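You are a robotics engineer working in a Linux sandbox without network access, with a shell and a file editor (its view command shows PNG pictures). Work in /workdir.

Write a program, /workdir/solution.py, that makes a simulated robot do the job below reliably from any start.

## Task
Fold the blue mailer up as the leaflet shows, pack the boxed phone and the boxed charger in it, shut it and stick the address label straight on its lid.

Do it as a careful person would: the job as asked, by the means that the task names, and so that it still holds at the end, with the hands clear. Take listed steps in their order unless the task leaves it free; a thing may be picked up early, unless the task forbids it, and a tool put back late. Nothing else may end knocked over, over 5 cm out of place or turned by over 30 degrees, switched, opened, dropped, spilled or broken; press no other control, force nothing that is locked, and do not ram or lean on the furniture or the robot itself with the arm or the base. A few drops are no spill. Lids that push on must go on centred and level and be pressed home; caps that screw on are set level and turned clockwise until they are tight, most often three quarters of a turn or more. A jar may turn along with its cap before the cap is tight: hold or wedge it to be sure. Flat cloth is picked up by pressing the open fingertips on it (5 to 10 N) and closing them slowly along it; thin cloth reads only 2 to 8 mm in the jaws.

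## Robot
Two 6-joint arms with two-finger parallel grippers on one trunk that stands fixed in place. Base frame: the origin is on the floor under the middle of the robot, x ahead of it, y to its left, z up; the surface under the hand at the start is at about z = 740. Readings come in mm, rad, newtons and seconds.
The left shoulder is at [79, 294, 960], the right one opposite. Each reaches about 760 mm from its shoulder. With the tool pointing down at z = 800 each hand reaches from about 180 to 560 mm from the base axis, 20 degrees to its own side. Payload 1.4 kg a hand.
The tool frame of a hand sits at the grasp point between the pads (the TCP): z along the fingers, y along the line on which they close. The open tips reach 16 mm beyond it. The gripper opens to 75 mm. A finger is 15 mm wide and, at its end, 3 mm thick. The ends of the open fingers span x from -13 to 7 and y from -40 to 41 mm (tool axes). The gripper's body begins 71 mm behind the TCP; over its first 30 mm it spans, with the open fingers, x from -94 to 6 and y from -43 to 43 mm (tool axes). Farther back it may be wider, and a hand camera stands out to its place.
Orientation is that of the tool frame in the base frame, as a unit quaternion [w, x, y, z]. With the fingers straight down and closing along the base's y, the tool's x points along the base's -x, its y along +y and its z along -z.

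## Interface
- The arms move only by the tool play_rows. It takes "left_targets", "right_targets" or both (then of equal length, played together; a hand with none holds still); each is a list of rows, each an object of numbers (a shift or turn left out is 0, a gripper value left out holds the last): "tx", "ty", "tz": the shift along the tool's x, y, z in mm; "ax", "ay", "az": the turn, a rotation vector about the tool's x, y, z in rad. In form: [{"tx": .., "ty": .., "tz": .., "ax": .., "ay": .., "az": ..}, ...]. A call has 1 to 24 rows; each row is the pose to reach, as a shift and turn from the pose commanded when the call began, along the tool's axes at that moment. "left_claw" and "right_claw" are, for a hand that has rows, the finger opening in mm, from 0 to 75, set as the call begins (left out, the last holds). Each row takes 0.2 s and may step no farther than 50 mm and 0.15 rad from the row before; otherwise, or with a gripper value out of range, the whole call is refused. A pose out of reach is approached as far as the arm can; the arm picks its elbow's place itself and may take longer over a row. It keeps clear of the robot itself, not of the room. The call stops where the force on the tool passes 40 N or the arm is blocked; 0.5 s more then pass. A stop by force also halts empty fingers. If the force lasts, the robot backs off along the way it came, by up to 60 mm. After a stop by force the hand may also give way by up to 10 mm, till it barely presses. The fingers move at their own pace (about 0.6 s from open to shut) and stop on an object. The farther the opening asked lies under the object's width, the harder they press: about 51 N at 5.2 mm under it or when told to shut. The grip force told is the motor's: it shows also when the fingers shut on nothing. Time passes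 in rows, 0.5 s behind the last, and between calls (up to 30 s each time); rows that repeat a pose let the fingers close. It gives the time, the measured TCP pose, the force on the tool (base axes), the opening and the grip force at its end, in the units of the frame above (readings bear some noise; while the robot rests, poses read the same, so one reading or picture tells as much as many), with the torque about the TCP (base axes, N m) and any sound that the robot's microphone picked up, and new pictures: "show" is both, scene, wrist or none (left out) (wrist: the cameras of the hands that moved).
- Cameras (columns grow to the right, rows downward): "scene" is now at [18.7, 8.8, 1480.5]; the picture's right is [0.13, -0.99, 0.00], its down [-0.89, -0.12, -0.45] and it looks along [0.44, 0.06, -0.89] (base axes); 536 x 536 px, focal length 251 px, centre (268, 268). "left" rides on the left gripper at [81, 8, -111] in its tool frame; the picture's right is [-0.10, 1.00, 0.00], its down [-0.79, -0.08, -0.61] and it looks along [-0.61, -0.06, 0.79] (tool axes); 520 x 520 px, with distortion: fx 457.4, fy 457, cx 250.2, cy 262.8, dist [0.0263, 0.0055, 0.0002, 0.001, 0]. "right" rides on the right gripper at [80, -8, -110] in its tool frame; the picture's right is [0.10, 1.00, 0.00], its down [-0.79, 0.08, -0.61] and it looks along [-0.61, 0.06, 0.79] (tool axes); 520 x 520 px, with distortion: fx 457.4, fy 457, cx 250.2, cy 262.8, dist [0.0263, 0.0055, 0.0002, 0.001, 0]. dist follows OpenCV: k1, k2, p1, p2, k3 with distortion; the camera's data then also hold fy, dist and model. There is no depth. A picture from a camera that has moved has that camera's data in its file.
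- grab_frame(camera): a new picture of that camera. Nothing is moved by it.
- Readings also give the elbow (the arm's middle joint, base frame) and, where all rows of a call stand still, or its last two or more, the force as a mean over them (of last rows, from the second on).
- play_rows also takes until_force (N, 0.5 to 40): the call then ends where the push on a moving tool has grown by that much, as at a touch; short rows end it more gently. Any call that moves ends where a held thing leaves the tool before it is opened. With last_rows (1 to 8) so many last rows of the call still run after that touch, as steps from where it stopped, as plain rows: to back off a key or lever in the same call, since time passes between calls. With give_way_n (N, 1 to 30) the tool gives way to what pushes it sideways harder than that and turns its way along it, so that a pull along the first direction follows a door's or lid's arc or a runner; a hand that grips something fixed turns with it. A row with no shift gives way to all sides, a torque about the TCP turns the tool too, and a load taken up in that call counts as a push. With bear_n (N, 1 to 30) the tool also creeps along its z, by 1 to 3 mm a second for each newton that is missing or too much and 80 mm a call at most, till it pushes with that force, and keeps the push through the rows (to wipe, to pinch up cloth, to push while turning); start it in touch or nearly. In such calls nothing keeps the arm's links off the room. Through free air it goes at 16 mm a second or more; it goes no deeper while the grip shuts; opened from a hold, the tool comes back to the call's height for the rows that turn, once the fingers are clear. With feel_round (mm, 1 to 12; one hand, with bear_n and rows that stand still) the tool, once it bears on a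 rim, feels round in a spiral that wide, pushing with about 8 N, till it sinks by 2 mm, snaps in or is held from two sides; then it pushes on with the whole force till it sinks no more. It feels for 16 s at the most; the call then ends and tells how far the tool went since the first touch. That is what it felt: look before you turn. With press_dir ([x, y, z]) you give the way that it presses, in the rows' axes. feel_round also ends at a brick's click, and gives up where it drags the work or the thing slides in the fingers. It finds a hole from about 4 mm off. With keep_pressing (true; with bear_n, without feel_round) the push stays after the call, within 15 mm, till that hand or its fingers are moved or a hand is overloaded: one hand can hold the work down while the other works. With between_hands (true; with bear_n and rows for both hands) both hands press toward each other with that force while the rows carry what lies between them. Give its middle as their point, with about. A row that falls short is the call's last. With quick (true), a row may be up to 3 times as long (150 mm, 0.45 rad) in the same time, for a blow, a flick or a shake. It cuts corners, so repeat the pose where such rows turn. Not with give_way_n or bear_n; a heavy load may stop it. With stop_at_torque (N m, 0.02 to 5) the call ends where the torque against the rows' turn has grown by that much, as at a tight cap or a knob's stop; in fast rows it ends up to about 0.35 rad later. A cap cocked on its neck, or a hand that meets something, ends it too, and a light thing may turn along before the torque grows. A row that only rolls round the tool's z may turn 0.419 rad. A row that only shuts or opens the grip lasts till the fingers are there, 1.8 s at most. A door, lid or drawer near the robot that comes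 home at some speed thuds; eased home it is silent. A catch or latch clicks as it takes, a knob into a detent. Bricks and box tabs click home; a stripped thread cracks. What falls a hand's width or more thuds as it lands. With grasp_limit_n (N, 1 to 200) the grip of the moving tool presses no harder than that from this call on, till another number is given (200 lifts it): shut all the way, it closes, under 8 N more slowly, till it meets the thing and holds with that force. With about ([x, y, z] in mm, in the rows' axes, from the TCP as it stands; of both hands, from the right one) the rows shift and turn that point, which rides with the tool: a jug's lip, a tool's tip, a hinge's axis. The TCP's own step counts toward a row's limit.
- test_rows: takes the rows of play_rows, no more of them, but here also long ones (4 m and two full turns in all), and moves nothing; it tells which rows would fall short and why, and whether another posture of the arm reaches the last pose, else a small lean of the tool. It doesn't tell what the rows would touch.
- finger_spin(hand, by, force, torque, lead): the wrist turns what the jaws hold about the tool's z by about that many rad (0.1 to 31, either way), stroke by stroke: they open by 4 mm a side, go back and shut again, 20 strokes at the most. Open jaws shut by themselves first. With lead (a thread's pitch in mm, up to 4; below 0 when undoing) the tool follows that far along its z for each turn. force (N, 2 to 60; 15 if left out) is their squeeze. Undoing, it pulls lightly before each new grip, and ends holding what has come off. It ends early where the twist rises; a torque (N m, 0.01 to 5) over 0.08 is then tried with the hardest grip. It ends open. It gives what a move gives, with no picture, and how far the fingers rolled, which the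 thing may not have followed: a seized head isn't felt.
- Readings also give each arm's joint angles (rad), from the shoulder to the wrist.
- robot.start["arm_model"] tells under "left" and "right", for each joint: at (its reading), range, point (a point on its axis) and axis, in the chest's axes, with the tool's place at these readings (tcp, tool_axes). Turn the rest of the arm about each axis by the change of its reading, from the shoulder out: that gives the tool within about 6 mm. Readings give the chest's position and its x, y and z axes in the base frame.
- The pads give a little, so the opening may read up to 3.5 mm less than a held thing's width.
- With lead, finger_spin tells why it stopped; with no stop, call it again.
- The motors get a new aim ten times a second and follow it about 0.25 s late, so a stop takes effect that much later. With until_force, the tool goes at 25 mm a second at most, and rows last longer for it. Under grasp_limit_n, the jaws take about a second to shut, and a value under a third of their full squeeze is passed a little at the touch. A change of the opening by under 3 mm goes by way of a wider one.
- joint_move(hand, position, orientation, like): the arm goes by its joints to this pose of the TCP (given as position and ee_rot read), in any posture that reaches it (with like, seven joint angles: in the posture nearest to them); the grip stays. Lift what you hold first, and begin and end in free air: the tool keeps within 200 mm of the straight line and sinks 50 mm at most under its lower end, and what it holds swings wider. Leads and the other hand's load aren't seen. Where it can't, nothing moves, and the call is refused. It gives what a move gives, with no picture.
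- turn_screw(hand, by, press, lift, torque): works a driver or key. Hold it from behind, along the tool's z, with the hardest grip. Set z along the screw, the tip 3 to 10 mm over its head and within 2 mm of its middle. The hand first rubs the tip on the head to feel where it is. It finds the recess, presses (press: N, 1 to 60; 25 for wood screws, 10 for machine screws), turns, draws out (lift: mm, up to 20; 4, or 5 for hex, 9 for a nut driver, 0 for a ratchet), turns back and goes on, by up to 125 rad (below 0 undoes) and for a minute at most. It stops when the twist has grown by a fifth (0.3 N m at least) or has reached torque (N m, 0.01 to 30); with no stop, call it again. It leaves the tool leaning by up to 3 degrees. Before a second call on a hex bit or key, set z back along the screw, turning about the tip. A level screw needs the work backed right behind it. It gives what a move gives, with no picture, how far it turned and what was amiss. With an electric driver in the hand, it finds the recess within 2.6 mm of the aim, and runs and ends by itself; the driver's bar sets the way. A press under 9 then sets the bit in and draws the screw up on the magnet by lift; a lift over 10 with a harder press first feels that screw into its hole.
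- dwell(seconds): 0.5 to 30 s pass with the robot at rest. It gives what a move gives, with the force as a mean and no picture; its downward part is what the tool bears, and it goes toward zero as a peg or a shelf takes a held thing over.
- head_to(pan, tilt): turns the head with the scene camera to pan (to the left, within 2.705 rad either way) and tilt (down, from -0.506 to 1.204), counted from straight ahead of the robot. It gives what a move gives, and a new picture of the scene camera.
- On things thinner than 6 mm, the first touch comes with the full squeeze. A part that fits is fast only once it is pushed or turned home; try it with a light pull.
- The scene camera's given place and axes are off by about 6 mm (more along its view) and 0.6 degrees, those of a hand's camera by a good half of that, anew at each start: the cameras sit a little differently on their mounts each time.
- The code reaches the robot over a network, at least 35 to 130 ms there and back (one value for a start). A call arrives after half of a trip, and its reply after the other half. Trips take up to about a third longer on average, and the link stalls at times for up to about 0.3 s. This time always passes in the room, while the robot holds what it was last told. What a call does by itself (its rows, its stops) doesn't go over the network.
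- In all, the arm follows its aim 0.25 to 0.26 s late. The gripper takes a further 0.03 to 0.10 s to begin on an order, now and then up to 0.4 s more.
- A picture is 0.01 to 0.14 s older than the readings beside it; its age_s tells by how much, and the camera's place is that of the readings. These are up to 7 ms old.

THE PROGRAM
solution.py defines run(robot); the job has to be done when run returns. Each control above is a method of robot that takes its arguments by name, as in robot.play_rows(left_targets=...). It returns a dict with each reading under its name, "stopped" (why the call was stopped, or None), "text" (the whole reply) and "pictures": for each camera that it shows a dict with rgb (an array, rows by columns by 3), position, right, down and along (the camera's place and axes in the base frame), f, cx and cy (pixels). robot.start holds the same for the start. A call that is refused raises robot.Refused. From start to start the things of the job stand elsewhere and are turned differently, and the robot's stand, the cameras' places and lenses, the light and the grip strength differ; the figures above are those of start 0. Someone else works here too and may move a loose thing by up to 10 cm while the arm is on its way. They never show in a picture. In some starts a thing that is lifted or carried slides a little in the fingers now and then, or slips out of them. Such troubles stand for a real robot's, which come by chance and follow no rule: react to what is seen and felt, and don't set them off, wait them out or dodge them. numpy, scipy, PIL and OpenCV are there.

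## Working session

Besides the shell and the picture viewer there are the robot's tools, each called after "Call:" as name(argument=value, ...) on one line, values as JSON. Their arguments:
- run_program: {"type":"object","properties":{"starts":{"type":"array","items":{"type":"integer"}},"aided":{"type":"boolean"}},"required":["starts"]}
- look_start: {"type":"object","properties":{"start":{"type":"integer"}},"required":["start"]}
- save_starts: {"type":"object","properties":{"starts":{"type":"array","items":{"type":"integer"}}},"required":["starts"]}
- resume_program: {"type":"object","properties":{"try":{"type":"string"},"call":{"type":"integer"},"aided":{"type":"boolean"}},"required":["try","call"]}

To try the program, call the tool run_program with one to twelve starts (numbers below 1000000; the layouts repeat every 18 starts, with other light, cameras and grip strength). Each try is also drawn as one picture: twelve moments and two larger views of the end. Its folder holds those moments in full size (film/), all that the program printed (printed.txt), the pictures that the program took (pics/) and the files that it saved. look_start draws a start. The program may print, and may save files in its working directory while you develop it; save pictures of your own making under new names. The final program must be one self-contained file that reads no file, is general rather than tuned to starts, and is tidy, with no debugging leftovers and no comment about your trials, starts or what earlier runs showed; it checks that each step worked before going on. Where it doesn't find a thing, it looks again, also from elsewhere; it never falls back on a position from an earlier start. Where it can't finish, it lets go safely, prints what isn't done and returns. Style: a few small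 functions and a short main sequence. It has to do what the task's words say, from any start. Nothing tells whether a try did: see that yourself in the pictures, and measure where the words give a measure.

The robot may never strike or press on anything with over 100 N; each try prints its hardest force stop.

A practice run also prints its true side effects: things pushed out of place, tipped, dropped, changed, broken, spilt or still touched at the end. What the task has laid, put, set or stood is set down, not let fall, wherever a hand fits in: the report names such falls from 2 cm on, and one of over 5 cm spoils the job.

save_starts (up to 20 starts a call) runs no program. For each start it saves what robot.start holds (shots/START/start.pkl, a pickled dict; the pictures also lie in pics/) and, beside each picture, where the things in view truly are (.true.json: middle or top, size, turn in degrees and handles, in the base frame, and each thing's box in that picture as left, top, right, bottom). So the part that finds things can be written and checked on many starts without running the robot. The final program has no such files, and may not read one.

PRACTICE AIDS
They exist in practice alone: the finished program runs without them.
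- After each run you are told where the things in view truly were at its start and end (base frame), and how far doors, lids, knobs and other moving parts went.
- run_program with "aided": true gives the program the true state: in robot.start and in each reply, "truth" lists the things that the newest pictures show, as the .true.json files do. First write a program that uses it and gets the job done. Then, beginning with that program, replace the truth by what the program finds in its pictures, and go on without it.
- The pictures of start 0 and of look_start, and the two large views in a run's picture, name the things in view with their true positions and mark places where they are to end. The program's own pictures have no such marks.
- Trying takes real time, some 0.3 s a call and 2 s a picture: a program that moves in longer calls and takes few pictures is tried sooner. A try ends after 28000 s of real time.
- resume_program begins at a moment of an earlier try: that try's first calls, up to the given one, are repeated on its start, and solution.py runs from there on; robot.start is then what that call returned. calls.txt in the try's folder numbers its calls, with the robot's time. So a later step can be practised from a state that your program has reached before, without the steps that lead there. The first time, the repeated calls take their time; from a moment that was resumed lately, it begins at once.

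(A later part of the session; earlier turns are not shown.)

```bash
cd /workdir; cat src/p3_see.py
```

```text
# ---------------------------------------------------------------- pictures

def camera_frame(picture):
    axes = np.transpose([picture['right'], picture['down'], picture['along']])
    return frame(Rotation.from_matrix(axes).as_matrix(), picture['position'])


def project(picture, points):
    """The pixels of points that are given in the camera's frame."""
    flat = points[..., :2] / np.maximum(points[..., 2:], 1)
    r2 = np.minimum((flat ** 2).sum(-1, keepdims=True), 4)
    k1, k2, p1, p2, k3 = picture.get('dist', np.zeros(5))
    bent = flat * (1 + r2 * (k1 + r2 * (k2 + r2 * k3)) + 2 * flat @ [[p2], [p1]]) + r2 * [p2, p1]
    return bent * [picture['f'], picture.get('fy', picture['f'])] + [picture['cx'], picture['cy']]


def sample(image, pixels):
    return cv2.remap(image, pixels.astype(np.float32), None, cv2.INTER_LINEAR)


def hues(rgb):
    """How blue and how green each pixel is, whatever its brightness."""
    red, green, blue = np.moveaxis(np.log(rgb + 3), -1, 0)
    return blue - red, green - (blue + red) / 2


def table_tint(picture):
    """The hues that the table has in this camera."""
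    grid = np.stack(np.meshgrid(np.arange(150, 700, 8), np.arange(-450, 450, 8), TABLE), -1)[:, :, 0]
    blue, green = hues(sample(picture['rgb'].astype(np.float32), project(picture, apply(inv(camera_frame(picture)), grid))))
    tan = (np.abs(blue + .6) < .25) & (np.abs(green - .07) < .12)
    return (np.median(blue[tan]), np.median(green[tan])) if tan.sum() > 50 else (-.58, .07)


def outline_points():
    """Points round both faces of every panel: the panel, the point, its outward normal, and whose crease it lies on (or 0)."""
    rows = []
    for k, (name, (*_, outline)) in enumerate(PANELS.items()):
        for a, b in zip(outline, np.roll(outline, -1, 0)):
            length = np.linalg.norm(b - a)
            crease = sum(j for j, (other, (parent, point, way, _)) in enumerate(PANELS.items())
                         if name in (other, parent) and np.abs((np.array([a, b]) - point[:2]) @ way[:2]).max() < .1)
            count = round(length / 6)
            rows += [(k, np.r_[a + (b - a) * (i + .5) / count, z], np.r_[a[1] - b[1], b[0] - a[0], 0] / length, crease)
                     for i in range(count) for z in (0, 3)]
    return map(np.array, zip(*rows))


EDGE_PANEL, EDGE_POINT, EDGE_NORMAL, EDGE_CREASE = outline_points()


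def panel_frames(angles):
    return np.array(list(folded(angles).values()))


def carried(frames, points):
    return np.einsum('nij,nj->ni', frames[:, :3, :3], points) + frames[:, :3, 3]


def visible_edges(frames, angles, eye):
    """Which outline points an eye sees, the way in which the blue ends at each, and how plain that edge should be."""
    back = np.linalg.inv(frames)
    eyes = back[:, :3, :3] @ eye + back[:, :3, 3]
    sight = eyes[EDGE_PANEL] - EDGE_POINT
    sight /= np.linalg.norm(sight, axis=1, keepdims=True)
    face, free = Z * np.sign(EDGE_POINT[:, 2:] - 1.5), EDGE_CREASE == 0
    facing, cut = (sight * face).sum(1) > .2, free & ((sight * EDGE_NORMAL).sum(1) > .4)
    bent = np.r_[90, [angles[name] for name in list(PANELS)[1:]]][EDGE_CREASE] > 25
    seen = np.flatnonzero(bent & (facing | cut))
    local = back[:, :3, :3] @ carried(frames[EDGE_PANEL[seen]], EDGE_POINT[seen]).T + back[:, :3, 3:]
    t = (1.5 - local[:, 2]) / (eyes[:, 2:] - local[:, 2] + 1e-9)
    hit = (local + t[:, None] * (eyes[:, :, None] - local))[:, :2]
    crossed = ((hit > BOUNDS[:, 0, :2, None] - 1) & (hit < BOUNDS[:, 1, :2, None] + 1)).all(1)
    crossed[EDGE_PANEL[seen], np.arange(len(seen))] = False
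    hidden, backed = (crossed & (t > .008) & (t < 1)).any(0), (crossed & (t < .008)).any(0)
    plain = np.where(facing[seen], cut[seen] | free[seen] & ~backed, backed)
    return seen[~hidden], np.where(facing[:, None], EDGE_NORMAL, -face)[seen][~hidden], .1 + .9 * plain[~hidden]


class View:
    """A new picture, sorted by colour, with what it takes to tell where its camera truly was."""

    def __init__(self, cell, name):
        self.name, self.picture = name, cell.robot.grab_frame(camera=name)['pictures'][name]
        self.given, start = camera_frame(self.picture), cell.robot.start
        if name in SIDE:
            self.mount = inv(read_tool(start, name)) @ camera_frame(start['pictures'][name])
            self.q, self.way = ik(name, self.given @ inv(self.mount)), cell.arms[name].way
        self.camera = self.placed(cell.arms[name].error if name in SIDE else cell.scene_error)
        self.sort(*table_tint(start['pictures'][name]))

    def placed(self, error):
        if self.name in SIDE:
            return true_tool(self.name, self.q, self.way, error) @ twist(error[-6:]) @ self.mount
        return self.given @ twist(error)

    def sort(self, table_blue, table_green):
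        rgb = cv2.GaussianBlur(self.picture['rgb'].astype(np.float32), (0, 0), .7)
        blue, green = hues(rgb)
        blue, green, light = blue - table_blue, green - table_green, rgb.mean(-1)
        table, pale = (np.abs(blue) < .2) & (np.abs(green) < .1), (blue > .25) & (blue < .85)
        bright = light > (np.percentile(light[table], 60) if table.any() else 255)
        self.table, self.card, self.green, self.orange, self.white, dark = np.float32(
            [table, blue > .85, pale & (green > .035), (blue < .2) & (green < -.1), pale & bright & (green < .035), pale & ~bright & (green < .11)])
        self.arm = cv2.dilate(cv2.morphologyEx(dark, cv2.MORPH_OPEN, np.ones((4, 4))), np.ones((5, 5)))
        excess = rgb[..., 2] - rgb[..., 0] * np.exp(table_blue + .55)
        self.blue = np.float32(np.maximum(excess, excess / 5))

    def plan(self, image, T, count, grain):
        """An image laid out on the x-y plane of frame T, count points either way from its origin."""
        grid = np.stack([*np.mgrid[-count:count + 1, -count:count + 1][::-1] * grain, np.zeros((2 * count + 1,) * 2)], -1)
        return sample(image, project(self.picture, apply(inv(self.camera) @ T, grid)))

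    def match(self, image, solids, guess, reach, turns, grain):
        """The pose near guess at which some convex solids best cover what is positive in an image, and how well (up to 1)."""
        eye, rim = apply(inv(guess), self.camera[:3, 3]), int(np.ceil(8 / grain))
        shadows = [[(eye + (points - eye) * eye[2] / (eye[2] - points[:, 2:]))[:, :2] / grain
                    for points in (solid @ turn(Z, yaw).T for solid in solids)] for yaw in turns]
        half, steps = int(max(np.abs(np.vstack(shadow)).max() for shadow in shadows)) + rim + 1, int(reach / grain)
        plan, best = self.plan(image, guess, half + steps, grain), []
        for yaw, shadow in zip(turns, shadows):
            shape = np.zeros((2 * half + 1,) * 2, np.float32)
            for points in shadow:
                cv2.fillConvexPoly(shape, cv2.convexHull(np.int32((points + half) * 16)), 1, shift=4)
            shape = 2 * shape - cv2.dilate(shape, np.ones((2 * rim + 1,) * 2))
            _, score, _, spot = cv2.minMaxLoc(cv2.matchTemplate(plan, shape / np.abs(shape).sum(), cv2.TM_CCORR))
            best.append((guess @ frame(turn(Z, yaw), [*(np.array(spot) - steps) * grain, 0]), score))
        return max(best, key=lambda option: option[1])

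    def cover(self, T, angles):
        """How much more card than table is seen where the mailer would be at T, in units of 200 square mm."""
        shape = np.zeros(self.card.shape, np.uint8)
        for solid in panel_solids(angles):
            cv2.fillPoly(shape, [np.int32(project(self.picture, apply(T, solid)).clip(-2000, 2000) * 16)], 1, shift=4)
        return cv2.mean(self.card - self.table, shape)[0] * cv2.countNonZero(shape) * (T[:3, 3] @ T[:3, 3]) / self.picture['f'] ** 2 / 200

    def reach(self, steps):
        """About so many pixels of the head camera, in those of this one."""
        return steps if self.name == 'scene' else 3 * steps - 2

    def edges(self, T, angles, reach):
        """Seek the card's edges within reach pixels of where they are with the mailer at T, in the camera's frame."""
        frames = panel_frames(angles)
        seen, away, plain = visible_edges(frames, angles, inv(T)[:3, 3])
        spot, outward, onward = (project(self.picture, carried((T @ frames)[EDGE_PANEL[seen]], EDGE_POINT[seen] + step))
                                 for step in (NIL, away, np.cross(EDGE_NORMAL[seen], Z)))
        across = (onward - spot)[:, ::-1] * [1, -1]
        across *= np.sign((across * (outward - spot)).sum(1, keepdims=True)) / (np.linalg.norm(across, axis=1, keepdims=True) + 1e-9)
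        keep = np.flatnonzero(((spot > 4) & (spot < len(self.blue) - 5)).all(1))
        if not len(keep):
            return Edges(self, seen[keep], spot[keep], across[keep], 0)
        offsets = np.arange(-reach - 2, reach + 3)
        line = spot[keep, None] + across[keep, None] * offsets[:, None]
        blue, card, arm = (sample(image, line) for image in (self.blue, self.card, self.arm))
        drop = blue[:, :-2] - blue[:, 2:]
        strength = np.maximum(drop, -drop / 2)[:, 1:-1] / (np.maximum(blue[:, :-4], blue[:, 4:]).clip(0) + 10)
        strength *= (card[:, :-4] > .5) & (arm[:, 2:-2] < .5) & (np.abs(drop[:, 1:-1]) >= np.abs([drop[:, :-2], drop[:, 2:]]).max(0))
        rows, peak = np.arange(len(keep)), (strength * (1 - np.abs(offsets[2:-2]) / (2 * reach + 1))).argmax(1)
        before, top, after = (drop[rows, peak + k] for k in range(3))
        offset = peak - reach + np.clip((after - before) / (2 * (2 * top - before - after) + 1e-9), -.5, .5)
        found = strength[rows, peak] > .15
        support = plain[keep] @ (np.minimum(strength[rows, peak] / .4, 1) - .45 * (arm[:, reach + 2] < .5))
        pixels = spot[keep] + across[keep] * offset[:, None]
        return Edges(self, seen[keep][found], pixels[found], across[keep][found], support)


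class Edges:
    """Outline points of the mailer, and the lines in one view on which they were found."""

    def __init__(self, view, seen, pixels, across, support):
        self.view, self.panels, self.points = view, EDGE_PANEL[seen], EDGE_POINT[seen]
        self.pixels, self.across, self.support = pixels, across, support

    def misses(self, frames):
        """By how many pixels the points miss their lines, with the panels at these frames before the camera."""
        return ((project(self.view.picture, carried(frames[self.panels], self.points)) - self.pixels) * self.across).sum(1)


def improve(misses, x, spread, weight, scale):
    """One robust Gauss-Newton step on x, which is expected to lie within spread of zero."""
    miss, step = misses(x), np.zeros(len(x))
    slopes = np.array([(misses(x + nudge) - miss) / .01 for nudge in np.diag(.01 * spread)])
    for _ in range(6):
        weighted = slopes * weight / (1 + ((miss + step @ slopes) / scale) ** 2)
        step = -np.linalg.solve(weighted @ slopes.T + np.eye(len(x)), weighted @ miss + x / spread)
    return x + step * spread


# ---------------------------------------------------------------- finding things

CAMERA_SPREAD = np.array([1, 1, 1, .002, .002, .002])


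def panel_solids(angles):
    return [apply(T, np.c_[outline, np.full(len(outline), 2)]) for T, (*_, outline) in zip(folded(angles).values(), PANELS.values())]


def match_mailer(view, angles, guess, reach, turns):
    return view.match(view.card - view.table, panel_solids(angles), guess, reach, turns, 4)


def match_thing(view, thing, guess, reach, turns, grain):
    image = {'phone': view.green + view.white / 2 - view.table - view.card,
             'charger': view.white + view.orange - 2 * view.green - view.table - view.card,
             'label': 2 * cv2.morphologyEx(view.white, cv2.MORPH_CLOSE, np.ones((3, 3))) - 1}[thing.name]
    corners = np.array([[x, y, z] for x in (-.5, .5) for y in (-.5, .5) for z in (0, 1)]) * thing.size
    return view.match(image, [corners], guess, reach, turns, grain)


def find_thing(view, thing, guess, reach, turned):
    """The pose of a good or the label within reach of a guess, and how well it fits."""
    pose, _ = match_thing(view, thing, guess, reach, range(-turned, turned + 1, 10), 4)
    pose, _ = match_thing(view, thing, pose, 12, range(-12, 13, 3), 2)
    return match_thing(view, thing, pose, 4, range(-3, 4), 1 if view.name == 'scene' else .5)


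def find_closely(cell, thing, hand):
    """Find a thing anew with a hand's camera; returns how far it lies from where it was thought to be."""
    pose, score = find_thing(View(cell, hand), thing, thing.pose, 130, 40)
    if score < .4:
        raise Trouble(f'the {thing.name} is not where it was')
    moved, thing.pose = gap(pose, thing.pose) @ [1, 60], pose
    return moved


def find_room(cell, view):
    """Measure the table's corner, its front edge and the foot of the leaflet that stands across the corner."""
    middle = on_table(*cell.mailer.pose[:2, 3])
    plan = view.plan(view.table + view.card, middle, 130, 5) > .5
    plan = cv2.morphologyEx(cv2.morphologyEx(np.uint8(plan), cv2.MORPH_CLOSE, np.ones((3, 3))), cv2.MORPH_OPEN, np.ones((7, 7)))
    parts = cv2.connectedComponents(plan)[1]
    y, x = (np.array(np.nonzero(parts == parts[130, 130])) - 130) * 5 + middle[1::-1, 3:]
    left, right = np.percentile(x + y, 99.8), np.percentile(x - y, 99.8)
    cell.corner, cell.front = ((left + right) / 2, (left - right) / 2), np.percentile(x, 1)
    cell.leaflet = np.median([x[np.abs(y - cell.corner[1] - side) < 10].max() for side in range(-100, 101, 20)])


def packed_pose(box, good, yaw=90):
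    """Where a good is to lie in the box: the charger goes on top of the phone."""
    return box @ frame(turn(Z, yaw), [-3, 0, 3 + GOODS['phone'][2] * (good.name == 'charger')])


def places(cell, thing):
    """Where to seek a good or the label, its final place first: a pose, and how far off and how much turned it may lie."""
    box, near, far, y = cell.mailer.pose, cell.front - 30, cell.leaflet - 25, cell.corner[1]
    if thing is cell.label:
        return ([(box @ frame(p=[0, LABEL_SPOT, LID_TOP]), 60, 40)] * int(cell.angles['lid'] > 70)
                + [(shift(on_table(near + 200, y + 370), z=FEEDER_TOP), 160, 50)])
    return [(packed_pose(box, thing), 40, 30)] * (len(cell.seated) == 2) + [(on_table((near + far) / 2, y - 330), (far - near) / 2, 90)]


def find_loose(cell, view):
    """Find the goods and the label in a view from the head, unless they are known; returns those that are still missing."""
    for thing in (*cell.goods, cell.label):
        for place in places(cell, thing):
            pose, score = (None, 0) if thing.sure else find_thing(view, thing, *place)
            if score > .55:
                offset = apply(inv(cell.mailer.pose), pose[:3, 3])
                thing.pose, thing.sure, thing.placed = pose, True, len(cell.seated) == 2 and (np.abs(offset[:2]) < [45, 80]).all()
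    if cell.label.sure and not cell.label.placed:
        cell.feeder = cell.label.pose
    return [thing.name for thing in (*cell.goods, cell.label) if not thing.sure]


def seek(cell, find):
    """Look from the head, with the arms out of the way, and if need be with the head turned, until find misses nothing."""
    pan, dip = cell.robot.start['head pan, tilt']
    fold_away(cell, -1.2)
    view = View(cell, 'scene')
    missing = find(cell, view)
    if missing:
        for aside, up in ((-.4, 0), (.4, 0), (0, .25)):
            cell.robot.head_to(pan=pan + aside, tilt=dip - up)
            missing = missing and find(cell, View(cell, 'scene'))
        cell.robot.head_to(pan=pan, tilt=dip)
    fold_away(cell, 0)
    if missing:
        raise Trouble(f"the {' and the '.join(missing)} cannot be found")
    return view


def seek_closely(cell, thing):
    """Look for a thing that the head has not seen with a hand's camera, from above where it last lay."""
    if not thing.sure:
        hand = 'left' if thing is cell.label else 'right'
        space = Space(cell, hand, 75)
        poses = [aim_camera(hand, thing.pose[:3, 3], tilt(yaw * SIDE[hand], to_x, to_y * SIDE[hand]), 300)
                 for yaw, to_x, to_y in product((-20, 30, -70), (0, -20), (0, 20))]
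        travel(cell, hand, max(poses, key=lambda T: space.ease([T])), 75)
        find_closely(cell, thing, hand)
        thing.sure = True


def guesses(cell, name):
    """The angles to try for a panel in doubt; the three of a side wall go together, and the lid with its flap."""
    if name[0] == 'outer':
        return [{name: outer, ('top', name[1]): top, ('inner', name[1]): inner} for outer in range(0, 91, 6)
                for top, inner in ((0, 0), (0, 20), (0, 40), (20, 45), (40, 55), (45, 75))]
    if name == 'lid':
        return ([{name: lid, 'tuck': tuck} for lid in range(0, 93, 7) for tuck in (30, 50, 70, 88, 105)]
                + [{'back': back, name: 182 - back, 'tuck': back - 3} for back in (82, 85, 88, 91)])
    return [{name: angle} for angle in (range(82, 93, 3) if cell.seated and name in ENDS else range(-15, 125, 5))]


def track(cell, views, doubt=()):
    """The mailer's pose and angles that fit the views best; the angles in doubt are sought over their whole range."""
    def refine(start, angles, reaches):
        def state(x):
            pose = start @ frame(turn(Z, x[2]), [*x[:2], 0])
            cameras = [inv(view.camera @ twist(nudge)) @ pose for view, nudge in zip(views, x[len(own):].reshape(-1, 6))]
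            return pose, {name: angle + change for (name, angle), change in zip(angles.items(), x[3:])}, cameras

        def misses(x):
            _, now, cameras = state(x)
            frames = panel_frames(now)
            return np.concatenate([found.misses(T @ frames) for found, T in zip(edges, cameras)])

        own = [10, 10, 3] + [.01 if name in fixed else 10 if name in doubt else 3 if angle else .01 for name, angle in angles.items()]
        spread = np.r_[own, np.tile(CAMERA_SPREAD, len(views))]
        x = 0 * spread
        for reach in reaches:
            _, now, cameras = state(x)
            edges = [view.edges(T, now, view.reach(reach)) for view, T in zip(views, cameras)]
            x = improve(misses, x, spread, .3, reach / 2)
        return state(x)

    def likeness(cameras, angles):
        return sum(view.edges(T, angles, view.reach(2)).support + view.cover(T, angles) for view, T in zip(views, cameras))

    def fit(start):
        pose, angles, cameras = refine(start, cell.angles, (4, 3))
        for name in angles:
            if name in doubt and name not in fixed + ['tuck'] * ('lid' in doubt):
                angles.update(max(guesses(cell, name), key=lambda guess: likeness(cameras, {**angles, **guess})))
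        pose, angles, cameras = refine(pose, angles, (3, 2, 2))
        return likeness(cameras, angles) - 15 * (gap(pose, cell.mailer.pose)[0] > 8), pose, angles

    fixed = [(name, side) for name in SEATED for side in cell.seated]
    starts = [cell.mailer.pose, match_mailer(views[0], cell.angles, cell.mailer.pose, 120, range(-40, 41, 4))[0]]
    _, pose, angles = max(map(fit, starts[:1 + (gap(*starts) @ [1, 100] > 8)]), key=lambda option: option[0])
    return pose, {name: round(angle, 1) for name, angle in angles.items()}


def stand_by(cell, hand):
    """Take a hand to where its camera sees the mailer from the side, out of the other hand's way."""
    s, target, space = SIDE[hand], cell.mailer.pose[:3, 3] + [15, 0, 45], Space(cell, hand, 75)
    options = sorted(((yaw, to_x, to_y, far) for yaw in (-95, -80, -65, -45, -20, 10) for to_x in (0, -15, -30) for to_y in (22, 10, -5)
                      for far in (420, 360, 300)), key=lambda option: np.abs(np.subtract(option, (-95, 0, 22, 420))) @ [1, 1, 2, 1])
    poses = (aim_camera(hand, target, tilt(yaw * s, to_x, to_y * s), far) for yaw, to_x, to_y, far in options)
    T = next((T for T in poses if space.ease([T]) > 8), cell.arms[hand].goal)
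    if gap(T, cell.arms[hand].goal)[0] > 15 or cell.arms[hand].width < 70:
        travel(cell, hand, T, 75)


def look(cell, doubt=()):
    """Find the mailer and its angles anew, with the head's camera and those of the free hands, and whatever else has been handled."""
    free = [hand for hand in SIDE if not cell.held or hand != cell.held[0]]
    for hand in sorted(free, key=lambda hand: cell.arms[hand].goal[2, 3]):
        stand_by(cell, hand)
    cell.mailer.pose, cell.angles = track(cell, [View(cell, name) for name in ['scene', *free]], doubt)
    unsure = [thing for thing in (*cell.goods, cell.label) if not thing.sure]
    if unsure and not cell.held:
        for hand in SIDE:
            park(cell, hand)
        with suppress(Trouble):
            seek(cell, find_loose)
        for thing in unsure:
            seek_closely(cell, thing)


def has_moved(cell, hand):
    """Whether somebody has moved the mailer while a hand was on its way; if so, its new pose is noted."""
    pose = track(cell, [View(cell, 'scene'), View(cell, hand)])[0]
    moved = gap(pose, cell.mailer.pose) @ [1, 100] > 10
    if moved:
        cell.mailer.pose = pose
    return moved


def approach(hand, T, jaws):
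    """Go to a pose near the mailer, and make sure that it is still there."""
    hand.travel(T, jaws)
    if not hand.cell.held and has_moved(hand.cell, hand.name):
        raise Trouble('the mailer has moved')


# ---------------------------------------------------------------- calibration

def calibration_poses(cell, hand, count=10):
    """Poses of a hand over the working place, as unlike as can be, from which its camera sees much of the flat blank."""
    start, s, chance = cell.robot.start, SIDE[hand], np.random.default_rng(0)
    mount, space = inv(read_tool(start, hand)) @ camera_frame(start['pictures'][hand]), Space(cell, hand, 75)
    outline, good = apply(cell.mailer.pose, EDGE_POINT[EDGE_CREASE == 0][::2]), []
    for yaw, to_x, to_y, x, y, z in chance.uniform([-100, -30, -15, -100, -100, 70], [100, 20, 45, 100, 200, 190], (700, 6)):
        T = at(apply(cell.place, [x, y * s, z]), tilt(yaw * s, to_x, to_y * s))
        u, v = project(start['pictures'][hand], apply(inv(T @ mount), outline)).T
        shown = ((np.abs(u - 260) < np.where(v < 190, 240, 90)) & (v > 20) & (v < 390)).sum()
        if shown > 50 and margin(hand, T) > .15 and space.room(ik(hand, T)).min() > 20:
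            good.append((shown, T))
    poses = [T for _, T in sorted(good, key=lambda option: -option[0])[:max(40, len(good) // 2)]]
    joints, chosen = np.array([ik(hand, T) for T in poses]) * [2, 2, 2, 1.5, 1.5, 1], [0]
    while len(chosen) < count:
        chosen.append(cdist(joints, joints[chosen]).min(1).argmax())
    return sorted((poses[k] for k in chosen), key=lambda T: ik(hand, T)[5])


def settle_view(view, T, reaches):
    """Move one view's camera until the flat blank's outline fits; returns the edges and their median miss."""
    flat, x = dict.fromkeys(PANELS, 0), np.zeros(6)
    frames = panel_frames(flat)
    for reach in reaches:
        edges = view.edges(twist(x) @ T, flat, reach)
        x = improve(lambda x: edges.misses(twist(x) @ T @ frames), x, 20 * CAMERA_SPREAD, .2, max(1, reach / 4))
    return edges, np.median(np.abs(np.r_[edges.misses(twist(x) @ T @ frames), 9]))


def calibrate(cell, views):
    """Fit the arms' errors, the head camera's and the blank's pose to views of the flat blank."""
    def state(x):
        errors = dict(zip(('left', 'right', 'scene', 'blank'), np.split(x, np.cumsum([len(ERROR_SPREAD)] * 2 + [6]))))
        errors.update({hand: errors[hand] + ERROR_MEAN for hand in SIDE})
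        return errors, start @ frame(turn(Z, x[-1]), [*x[-3:-1], 0])

    def misses(x):
        errors, pose = state(x)
        return np.concatenate([found.misses(inv(found.view.placed(errors[found.view.name])) @ pose @ frames) for found in edges])

    start, frames = cell.mailer.pose, panel_frames({})
    spread = np.r_[ERROR_SPREAD, ERROR_SPREAD, 4, 4, 6, .008, .008, .008, 10, 10, 2] + 1e-9
    x = 0 * spread
    fits = [settle_view(view, inv(view.camera) @ match_mailer(view, {}, start, 60, range(-9, 10, 3))[0],
                        (3, 2, 2) if view.name == 'scene' else (20, 12, 8, 5, 3)) for view in views]
    for scales in ((30, 6, 2), (1.5, 1)):
        edges = [found for found, miss in fits if miss < .6 and len(found.pixels) > 30]
        weight = np.concatenate([np.full(len(found.pixels), (30 if found.view.name == 'scene' else 8) / len(found.pixels)) for found in edges])
        for scale in scales:
            x = improve(misses, x, spread, weight, scale)
        errors, pose = state(x)
        fits = [settle_view(view, inv(view.placed(errors[view.name])) @ pose, (2, 2) if view.name == 'scene' else (6, 3, 3)) for view in views]
    cell.mailer.pose, cell.scene_error = pose, errors['scene']
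    for hand, arm in cell.arms.items():
        arm.error = errors[hand]
        arm.goal = true_tool(hand, arm.goal_q, arm.way, arm.error)
    return np.median(np.abs(misses(x))), len(edges)
```

```bash
cd /workdir; cat dev/build.py; wc -l dev/harness.py; cat dev/harness.py
```

```text
import sys,glob
def source(): return ''.join(open(f).read() for f in sorted(glob.glob('/workdir/src/p*.py')))
def load():
    if open('/workdir/dev/sol.py').read()==source(): sys.path.insert(0,'/workdir/dev'); import sol; return sol
    import types; m=types.ModuleType('sol'); open('/workdir/dev/sol.py','w').write(source()); sys.path.insert(0,'/workdir/dev'); import sol; return sol
if __name__=='__main__':
    s=source()
    if len(sys.argv)>1: s+='\n\n'+'\n'.join(sys.argv[2:])+'\n'+''.join(open(f'/workdir/dev/{n}.py').read() for n in sys.argv[1].split(','))
    open('/workdir/solution.py','w').write(s)wc: dev/harness.py: No such file or directory
cat: dev/harness.py: No such file or directory
```

```bash
cd /workdir; cat dev/h.py; cat dev/acts.py; cat dev/dry.py | head -80
```

```text
# ---- dev harness (options set above: UNTIL, RESUME, TRUTH, ...)
import sys, os, pickle, time, traceback, copy
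np.set_printoptions(precision=1, suppress=True, linewidth=250)
OPT = lambda k, d=None: globals().get(k, d)
LOG = open('log.txt', 'w', buffering=1)
def log(*a): print(*a, file=LOG)
AB = {'front wall':'F','back wall':'B','lid':'Lid','tuck flap':'Tk','left front ear':'lfe','right front ear':'rfe','left back ear':'lbe','right back ear':'rbe','left outer wall':'lo','left wall top':'lt','left inner wall':'li','right outer wall':'ro','right wall top':'rt','right inner wall':'ri','left lid wing':'lw','right lid wing':'rw'}
KEY = {'front wall':'front','back wall':'back','lid':'lid','tuck flap':'tuck',**{f'{h} {a}':(b,s) for h,s in SIDE.items() for a,b in (('front ear','front ear'),('back ear','back ear'),('outer wall','outer'),('wall top','top'),('inner wall','inner'),('lid wing','wing'))}}
SHORT = {KEY[k]: v for k, v in AB.items()}
def show(A): return ' '.join(f'{SHORT[k]}={v:.0f}' for k, v in A.items() if abs(v) > 1.5)
class Spy:
    def __init__(s, robot):
        s.r, s.n, s.start, s.Refused, s.T, s.fresh, s.cell, s.clock = robot, 0, robot.start, robot.Refused, {}, {}, None, 0
        s.note(robot.start)
    def note(s, r):
        s.fresh = {t['name']: t for t in r.get('truth', [])}
        for n, t in s.fresh.items():
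            if not n.startswith('blue') and n in s.T:
                a, b = (np.array(x.get('centre', x.get('top', NIL))) for x in (t, s.T[n]))
                if np.abs(a - b).max() > 8 and not (s.cell and max(a.width for a in s.cell.arms.values() if a.grip > 15 or a is s.cell.arms['left']) and any(a.grip > 15 and a.width > 30 for a in s.cell.arms.values())): log('   MOVED', s.n, n, b, '->', a, t.get('yaw'))
        s.T.update(s.fresh); s.clock = r.get('clock', s.clock)
    def __getattr__(s, name):
        def f(**kw):
            try: r = getattr(s.r, name)(**kw)
            except s.Refused as e: s.n += 1; log('   REFUSED', s.n, name, e); raise
            s.n += 1; s.note(r); s.last = r
            extra = [l for l in r['text'].split('\n') if not l.startswith(('left_', 'right_', 'chest', 'head', 'clock', 'taken', 'stops so')) and 'joints allow' not in l]
            if extra: log('   !', s.n, extra)
            if name == 'joint_move' and s.n > 60: log('   SWING', s.n, kw['hand'], np.array(r['left_contact_force']), np.array(r['right_contact_force']), s.cell.held)
            return r
        return f
    def angles(s): return {KEY[n[12:]]: t['now'] for n, t in s.T.items() if n[12:] in KEY and n.startswith('blue')}
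    def pose(s):
        m = s.T.get('blue mailer')
        if not m: return None
        P, Q = [(0, 0)], [m['centre'][:2]]
        for n, p in (('front wall', (-51.6, 0)), ('back wall', (51.6, 0)), ('left outer wall', (0, 93.2)), ('right outer wall', (0, -93.2))):
            if 'blue mailer ' + n in s.fresh: P.append(p); Q.append(s.fresh['blue mailer ' + n]['pivot'][:2])
        P, Q = np.array(P, float), np.array(Q, float); a = m['yaw'] + 90; H = (P - P.mean(0)).T @ (Q - Q.mean(0))
        if len(P) > 3: a = np.degrees(np.arctan2(H[0, 1] - H[1, 0], H[0, 0] + H[1, 1]))
        return on_table(*(Q.mean(0) - turn(Z, a)[:2, :2] @ P.mean(0)), a)
    def state(s):
        M = s.pose()
        return '' if M is None else f"M[{M[0,3]:.0f} {M[1,3]:.0f} {heading(M):.1f}]" + (f" t{s.T['blue mailer']['tilt']:.0f}" if s.T['blue mailer']['tilt'] > .5 else '') + ' ' + show(s.angles())
def caller():
    names = [f.name + ':' + str(f.lineno) for f in traceback.extract_stack() if f.name not in ('move', 'play', 'go', 'logged', '_move', 'caller', '<lambda>', 'traced') and f.filename == __file__]
    return '/'.join(n.split(':')[0] for n in names[-2:-1]) + '/' + names[-1]
_move = Rig.move
def logged(cell, paths, **kw):
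    try: _move(cell, paths, **kw)
    finally:
      for hand in paths:
        a = cell.arms[hand]; dump('servo.pkl', (cell.robot.n, hand, caller(), a.goal_q, a.q, ik(hand, a.aim), a.way, a.wrench, kw, cell.robot.last[hand + '_contact_force']))
        M = inv(cell.mailer.pose); p, g = apply(M @ a.pose, 16 * Z), apply(M @ a.goal, 16 * Z)
        log(f'{cell.robot.n:3d} {caller():28s} {hand[0]} {p} e{p-g} w{a.width:.0f} g{a.grip:.0f} r{np.linalg.norm(cell.robot.last[hand+"_contact_force"]):.0f} |', cell.robot.state())
        if OPT('FILM') and any(k in caller() for k in FILM): cell.robot.grab_frame(camera='scene'); cell.robot.grab_frame(camera=hand)
Rig.move = logged
def dump(name, data):
    with open(name, 'ab') as f: pickle.dump(data, f)
def bare(view):
    v = copy.copy(view); v.__dict__ = {k: x for k, x in view.__dict__.items() if k in ('name', 'picture', 'given', 'mount', 'q', 'way', 'camera', 'tint')}
    return v.__dict__
def pose_err(P, M): return f'[{P[0,3]-M[0,3]:.1f} {P[1,3]-M[1,3]:.1f} {heading(P)-heading(M):.1f}]'
_track = track
def track(cell, views, doubt=()):
    t = time.process_time(); rob = cell.robot; pose, A = _track(cell, views, doubt); TA, TM = rob.angles(), rob.pose()
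    dump('looks.pkl', dict(n=rob.n, views=[bare(v) for v in views], pose=cell.mailer.pose, angles=dict(cell.angles), doubt=list(doubt), TA=TA, TM=TM, T=rob.T, held=cell.held, arms={h: a.shape for h, a in cell.arms.items()}))
    if TM is None: log(f'{rob.n:3d}   TRACK', pose[:2, 3], f'{heading(pose):.1f}', show(A)); return pose, A
    log(f'{rob.n:3d}   TRACK {[v.name[0] for v in views]} err', pose_err(pose, TM), ' '.join(f'{SHORT[k]}:{A[k]:.0f}/{v:.0f}' for k, v in TA.items() if abs(A[k] - v) > 3 or k in doubt), f'({time.process_time()-t:.1f}s)')
    if OPT('TRUTH'):
        A = {**A, **TA}
        if gap(pose, TM) @ [1, 100] > 9 or TRUTH > 1: pose = TM
    return pose, A
_calibrate = calibrate
def calibrate(cell, views):
    t = time.process_time(); dump('cal.pkl', dict(views=[bare(v) for v in views], pose=cell.mailer.pose, TM=cell.robot.pose(), start=cell.robot.start))
    r = _calibrate(cell, views); TM = cell.robot.pose()
    log('    CAL', r, TM is not None and pose_err(cell.mailer.pose, TM), f'({time.process_time()-t:.1f}s)'); return r
def keep(cell, k, what):
    rob = cell.robot; cell.robot = None
    dump('states.pkl', dict(k=k, what=what, n=rob.n, cell=pickle.dumps(cell.__dict__ | dict(arms={h: a.__dict__ for h, a in cell.arms.items()}, mailer=cell.mailer.__dict__, label=cell.label.__dict__, goods=[g.__dict__ for g in cell.goods])), T=rob.T, start=rob.start if k == 0 or OPT('RESUME') else None))
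    cell.robot = rob
def records(path):
    with open(path, 'rb') as f:
        while f.peek(1): yield pickle.load(f)
def restore(rob):
    global RESUME
    if isinstance(RESUME, dict): RESUME = RESUME[int(os.getcwd().split('start')[-1].split('_')[0])]
    all_ = list(records(f'/workdir/runs/{RESUME[0]}/states.pkl')); st = [s for s in all_ if s['n'] == RESUME[1]][-1]
    rob.start, rob.n, rob.T = all_[0]['start'], st['n'], st['T']; cell = Cell(rob); d = pickle.loads(st['cell'])
    for h, a in d.pop('arms').items(): cell.arms[h].__dict__.update(a)
    for t, x in zip([cell.mailer, cell.label, *cell.goods], [d.pop('mailer'), d.pop('label'), *d.pop('goods')]): t.__dict__.update(x)
    cell.__dict__.update(d, robot=rob); return cell, st['k']
class Enough(Exception): pass
def _init(s, *a):
    Exception.__init__(s, *a); log('   TROUBLE', *a)
Trouble.__init__ = _init
_find_thing = find_thing
def find_thing(view, thing, *a):
    pose, score = _find_thing(view, thing, *a); log('      find', view.name, thing.name, pose[:3, 3], f'{heading(pose):.0f} score {score:.2f}'); return pose, score
def run(robot):
    rob = Spy(robot); t0 = time.time(); what = 'prepare'
    cell, first = restore(rob) if OPT('RESUME') else (Cell(rob), -1)
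    rob.cell = cell
    try:
        if first < 0: prepare(cell)
        if OPT('experiment'): keep(cell, max(first, 0), 'exp'); log('=== exp', rob.n); experiment(cell); raise Enough
        for k, (what, *task) in enumerate(job(cell)):
            if k < first: continue
            keep(cell, k, what); log(f'=== {k} {what} (call {rob.n}, clock {rob.clock:.0f}, real {time.time()-t0:.0f}, cpu {time.process_time():.0f})', rob.state())
            if k == OPT('UNTIL'): raise Enough
            step(cell, *task, **({'tries': TRIES} if OPT('TRIES') else {}))
        what = 'END'
    except Enough: pass
    except Exception as e:
        log(traceback.format_exc()); what += ' FAILED ' + repr(e)
        with suppress(Exception): let_go(cell)
    keep(cell, 99, 'stop'); log('=== stop', what, rob.state(), [t for n, t in rob.T.items() if 'label' in n]); print(what, rob.n, rob.state())
import sys,re,glob
# acts.py RUN [starts]: per step, the actions that ran and the mailer's true pose before each slide
for d in sorted(glob.glob(f'/workdir/runs/{sys.argv[1]}_start*')):
    if len(sys.argv)>2 and d.split('start')[-1] not in sys.argv[2:]: continue
    out=[];prev=None;M=''
    for l in open(d+'/log.txt'):
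        m=re.match(r'=== (\d+)',l)
        if m: out.append('|'+m[1]); prev=None
        if 'TRACK' in l and 'err' in l and prev: prev='-'
        if 'TROUBLE' in l: out.append('T!')
        m=re.match(r'\s*(\d+) (\S+)\s+([lr]) \[',l)
        if m:
            f=m[2].split(':')[0].split('/'); a=None
            if 'together' in f: a='slide'
            elif 'slide_good' in f: a='good'
            elif f[0]=='step' and f[1]!='line_up' or f[0]=='fold_side': a='.'
            if a and a!=prev: out.append(a+(M if a=='slide' else '')); prev=a
            x=re.search(r'M\[(\S+) (\S+) (\S+)\]',l); M=f'({x[1]},{x[2]},{float(x[3]):.0f})' if x else ''
    print(d.split('start')[-1],re.sub(r'\|\d+ \. ','',' '.join(out)+' '))
"""offline dry run of the opening with a perfect robot (no pictures but the start's)"""
import os,glob,build,pickle,json,time,sys; S=build.load(); from sol import *
np.set_printoptions(precision=1,suppress=True,linewidth=200)
class Fake:
    class Refused(Exception): pass
    def __init__(s,k):
        s.start=pickle.load(open(f'/workdir/shots/{k}/start.pkl','rb')); s.k=k; s.T={h:read_tool(s.start,h) for h in SIDE}; s.w=dict.fromkeys(SIDE,75); s.n=s.rows=0
    def reply(s):
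        r=dict(text='heard: click',stopped=None); s.n+=1
        for h in SIDE:
            a=s.cell.arms[h]; T=fk(h,a.goal_q) if s.soft else s.T[h]
            r.update({h+'_position':T[:3,3],h+'_ee_rot':np.roll(Rotation.from_matrix(T[:3,:3]).as_quat(),1),h+'_width':s.w[h],h+'_finger_force':18})
        return r
    def joint_move(s,hand,position,orientation):
        s.T[hand]=frame(Rotation.from_quat(np.roll(orientation,-1)).as_matrix(),position); s.soft=False; return s.reply()
    def play_rows(s,**kw):
        s.soft=True
        for h in SIDE:
            s.w[h]=kw.get(h+'_claw',s.w[h]); s.rows+=len(kw.get(h+'_targets',[]))
        return s.reply()
    def grab_frame(s,camera):
        for f in sorted(glob.glob(f'/workdir/runs/*_start{s.k}/cal.pkl')): return dict(pictures=dict(scene=pickle.load(open(f,'rb'))['views'][0]['picture']))
        try: return pickle.load(open(f'/workdir/runs/076_start{s.k}/survey.pkl','rb'))
        except OSError: return s.start
import traceback,fine
CL={w:fine.cloud(w) for w in (0,40,75)}
NAMES=['table','plate','pole','wallL','wallR','leaflet','feeder','label','phone','charger']+list(PANELS)+['shoulder','other','otherbody']
_move=Rig.move; BAD={}
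def move(cell,paths,**kw):
    for h,p in paths.items(): check(cell,h,p,**kw)
    _move(cell,paths,**kw)
def check(cell,hand,path,**kw):
    fr=[f for f in traceback.extract_stack() if f.name not in('move','check','together','go','<lambda>','<module>')]; trav=fr[-1].name=='travel'
    who=[f for f in fr if f.name not in('travel','press','lift','follow','approach')][-1]; key=f'{who.name}:{who.lineno} {hand[0]}'+(' T' if trav else '')
    sp=Space(cell,hand,kw.get('jaws') or cell.arms[hand].width)
    for T,_ in path:
        m=margin(hand,T); r=sp.room(ik(hand,T)); b=BAD.setdefault(key,{})
        if hand=='left' and 'label' not in who.name and np.linalg.norm((T-cell.feeder)[:3,3])<300:
            w=min(CL,key=lambda w:abs(w-sp.width)); dd=np.linalg.norm(np.maximum(np.abs(apply(inv(cell.feeder)@T,CL[w]))-[40,30,0],0),axis=1).min()
            if dd<24: b['LABEL']=min(b.get('LABEL',99),round(dd))
        if m<.05: b['reach']=min(b.get('reach',9),round(m,2))
        for n,v,lim in zip(NAMES,r,[-18,-8,-10,-8,-8,-8,-8,-8]+[-9 if trav else -99]*19+[-5,-15,-25]):
            if v<lim: b[n]=min(b.get(n,9),round(v))
Rig.move=move
def look(cell,doubt=()):
    free=[hand for hand in SIDE if not cell.held or hand!=cell.held[0]]
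    for hand in sorted(free,key=lambda hand:cell.arms[hand].goal[2,3]): stand_by(cell,hand)
S.track=lambda cell,views,doubt=():(cell.mailer.pose,cell.angles)
S.has_moved=lambda *a:False; S.look=look; S.calibrate=lambda c,v:None; S.approach=lambda h,T,j:h.travel(T,j); S.find_closely=lambda *a:0
mv=Rig.play
class V:
    def __init__(s,*a): pass
for k in map(int,sys.argv[1:]):
    r=Fake(k); c=r.cell=Cell(r); t=time.time(); BAD.clear(); S.View=View
    scene=seek(c,find_all); c.place=working_place(c); print('start',k,c.mailer.pose[:2,3],round(heading(c.mailer.pose)),'->',c.place[:2,3],'corner',np.array(c.corner),'front',round(c.front),'leaflet',round(c.leaflet)); S.View=V
    try:
        hand_views(c); line_up(c); print('prepared',r.n,r.rows,f'{time.time()-t:.0f}s')
        for what,action,aims,done in __import__('itertools').islice(job(c),int(os.environ.get('N',99))):
            line_up(c)
            if what.startswith('pack'): 
                def play(cell,a,*p,**o):
                    if o.get('right_claw')==0 and o.get('grasp_limit_n')==32: o['right_claw']=GOODS[what.split()[-1]][1]
                    mv(cell,a,**o)
                Rig.play=play; action(); Rig.play=mv; action.args[1].placed=True
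            else:
                action()
                c.angles.update(aims); look(c)
    except Trouble as e: print('TROUBLE',e,traceback.format_exc().splitlines()[-8:-3:2])
    print('calls',r.n,'rows',r.rows,f'{time.time()-t:.0f}s')
    for key,b in BAD.items():
        b={k:v for k,v in b.items() if k in NAMES[1:10]+['reach','LABEL','lid','tuck',('wing',1),('wing',-1)] or v<-30}
        if b: print('  ',key,' '.join(f'{k}:{v}' for k,v in b.items()))
```

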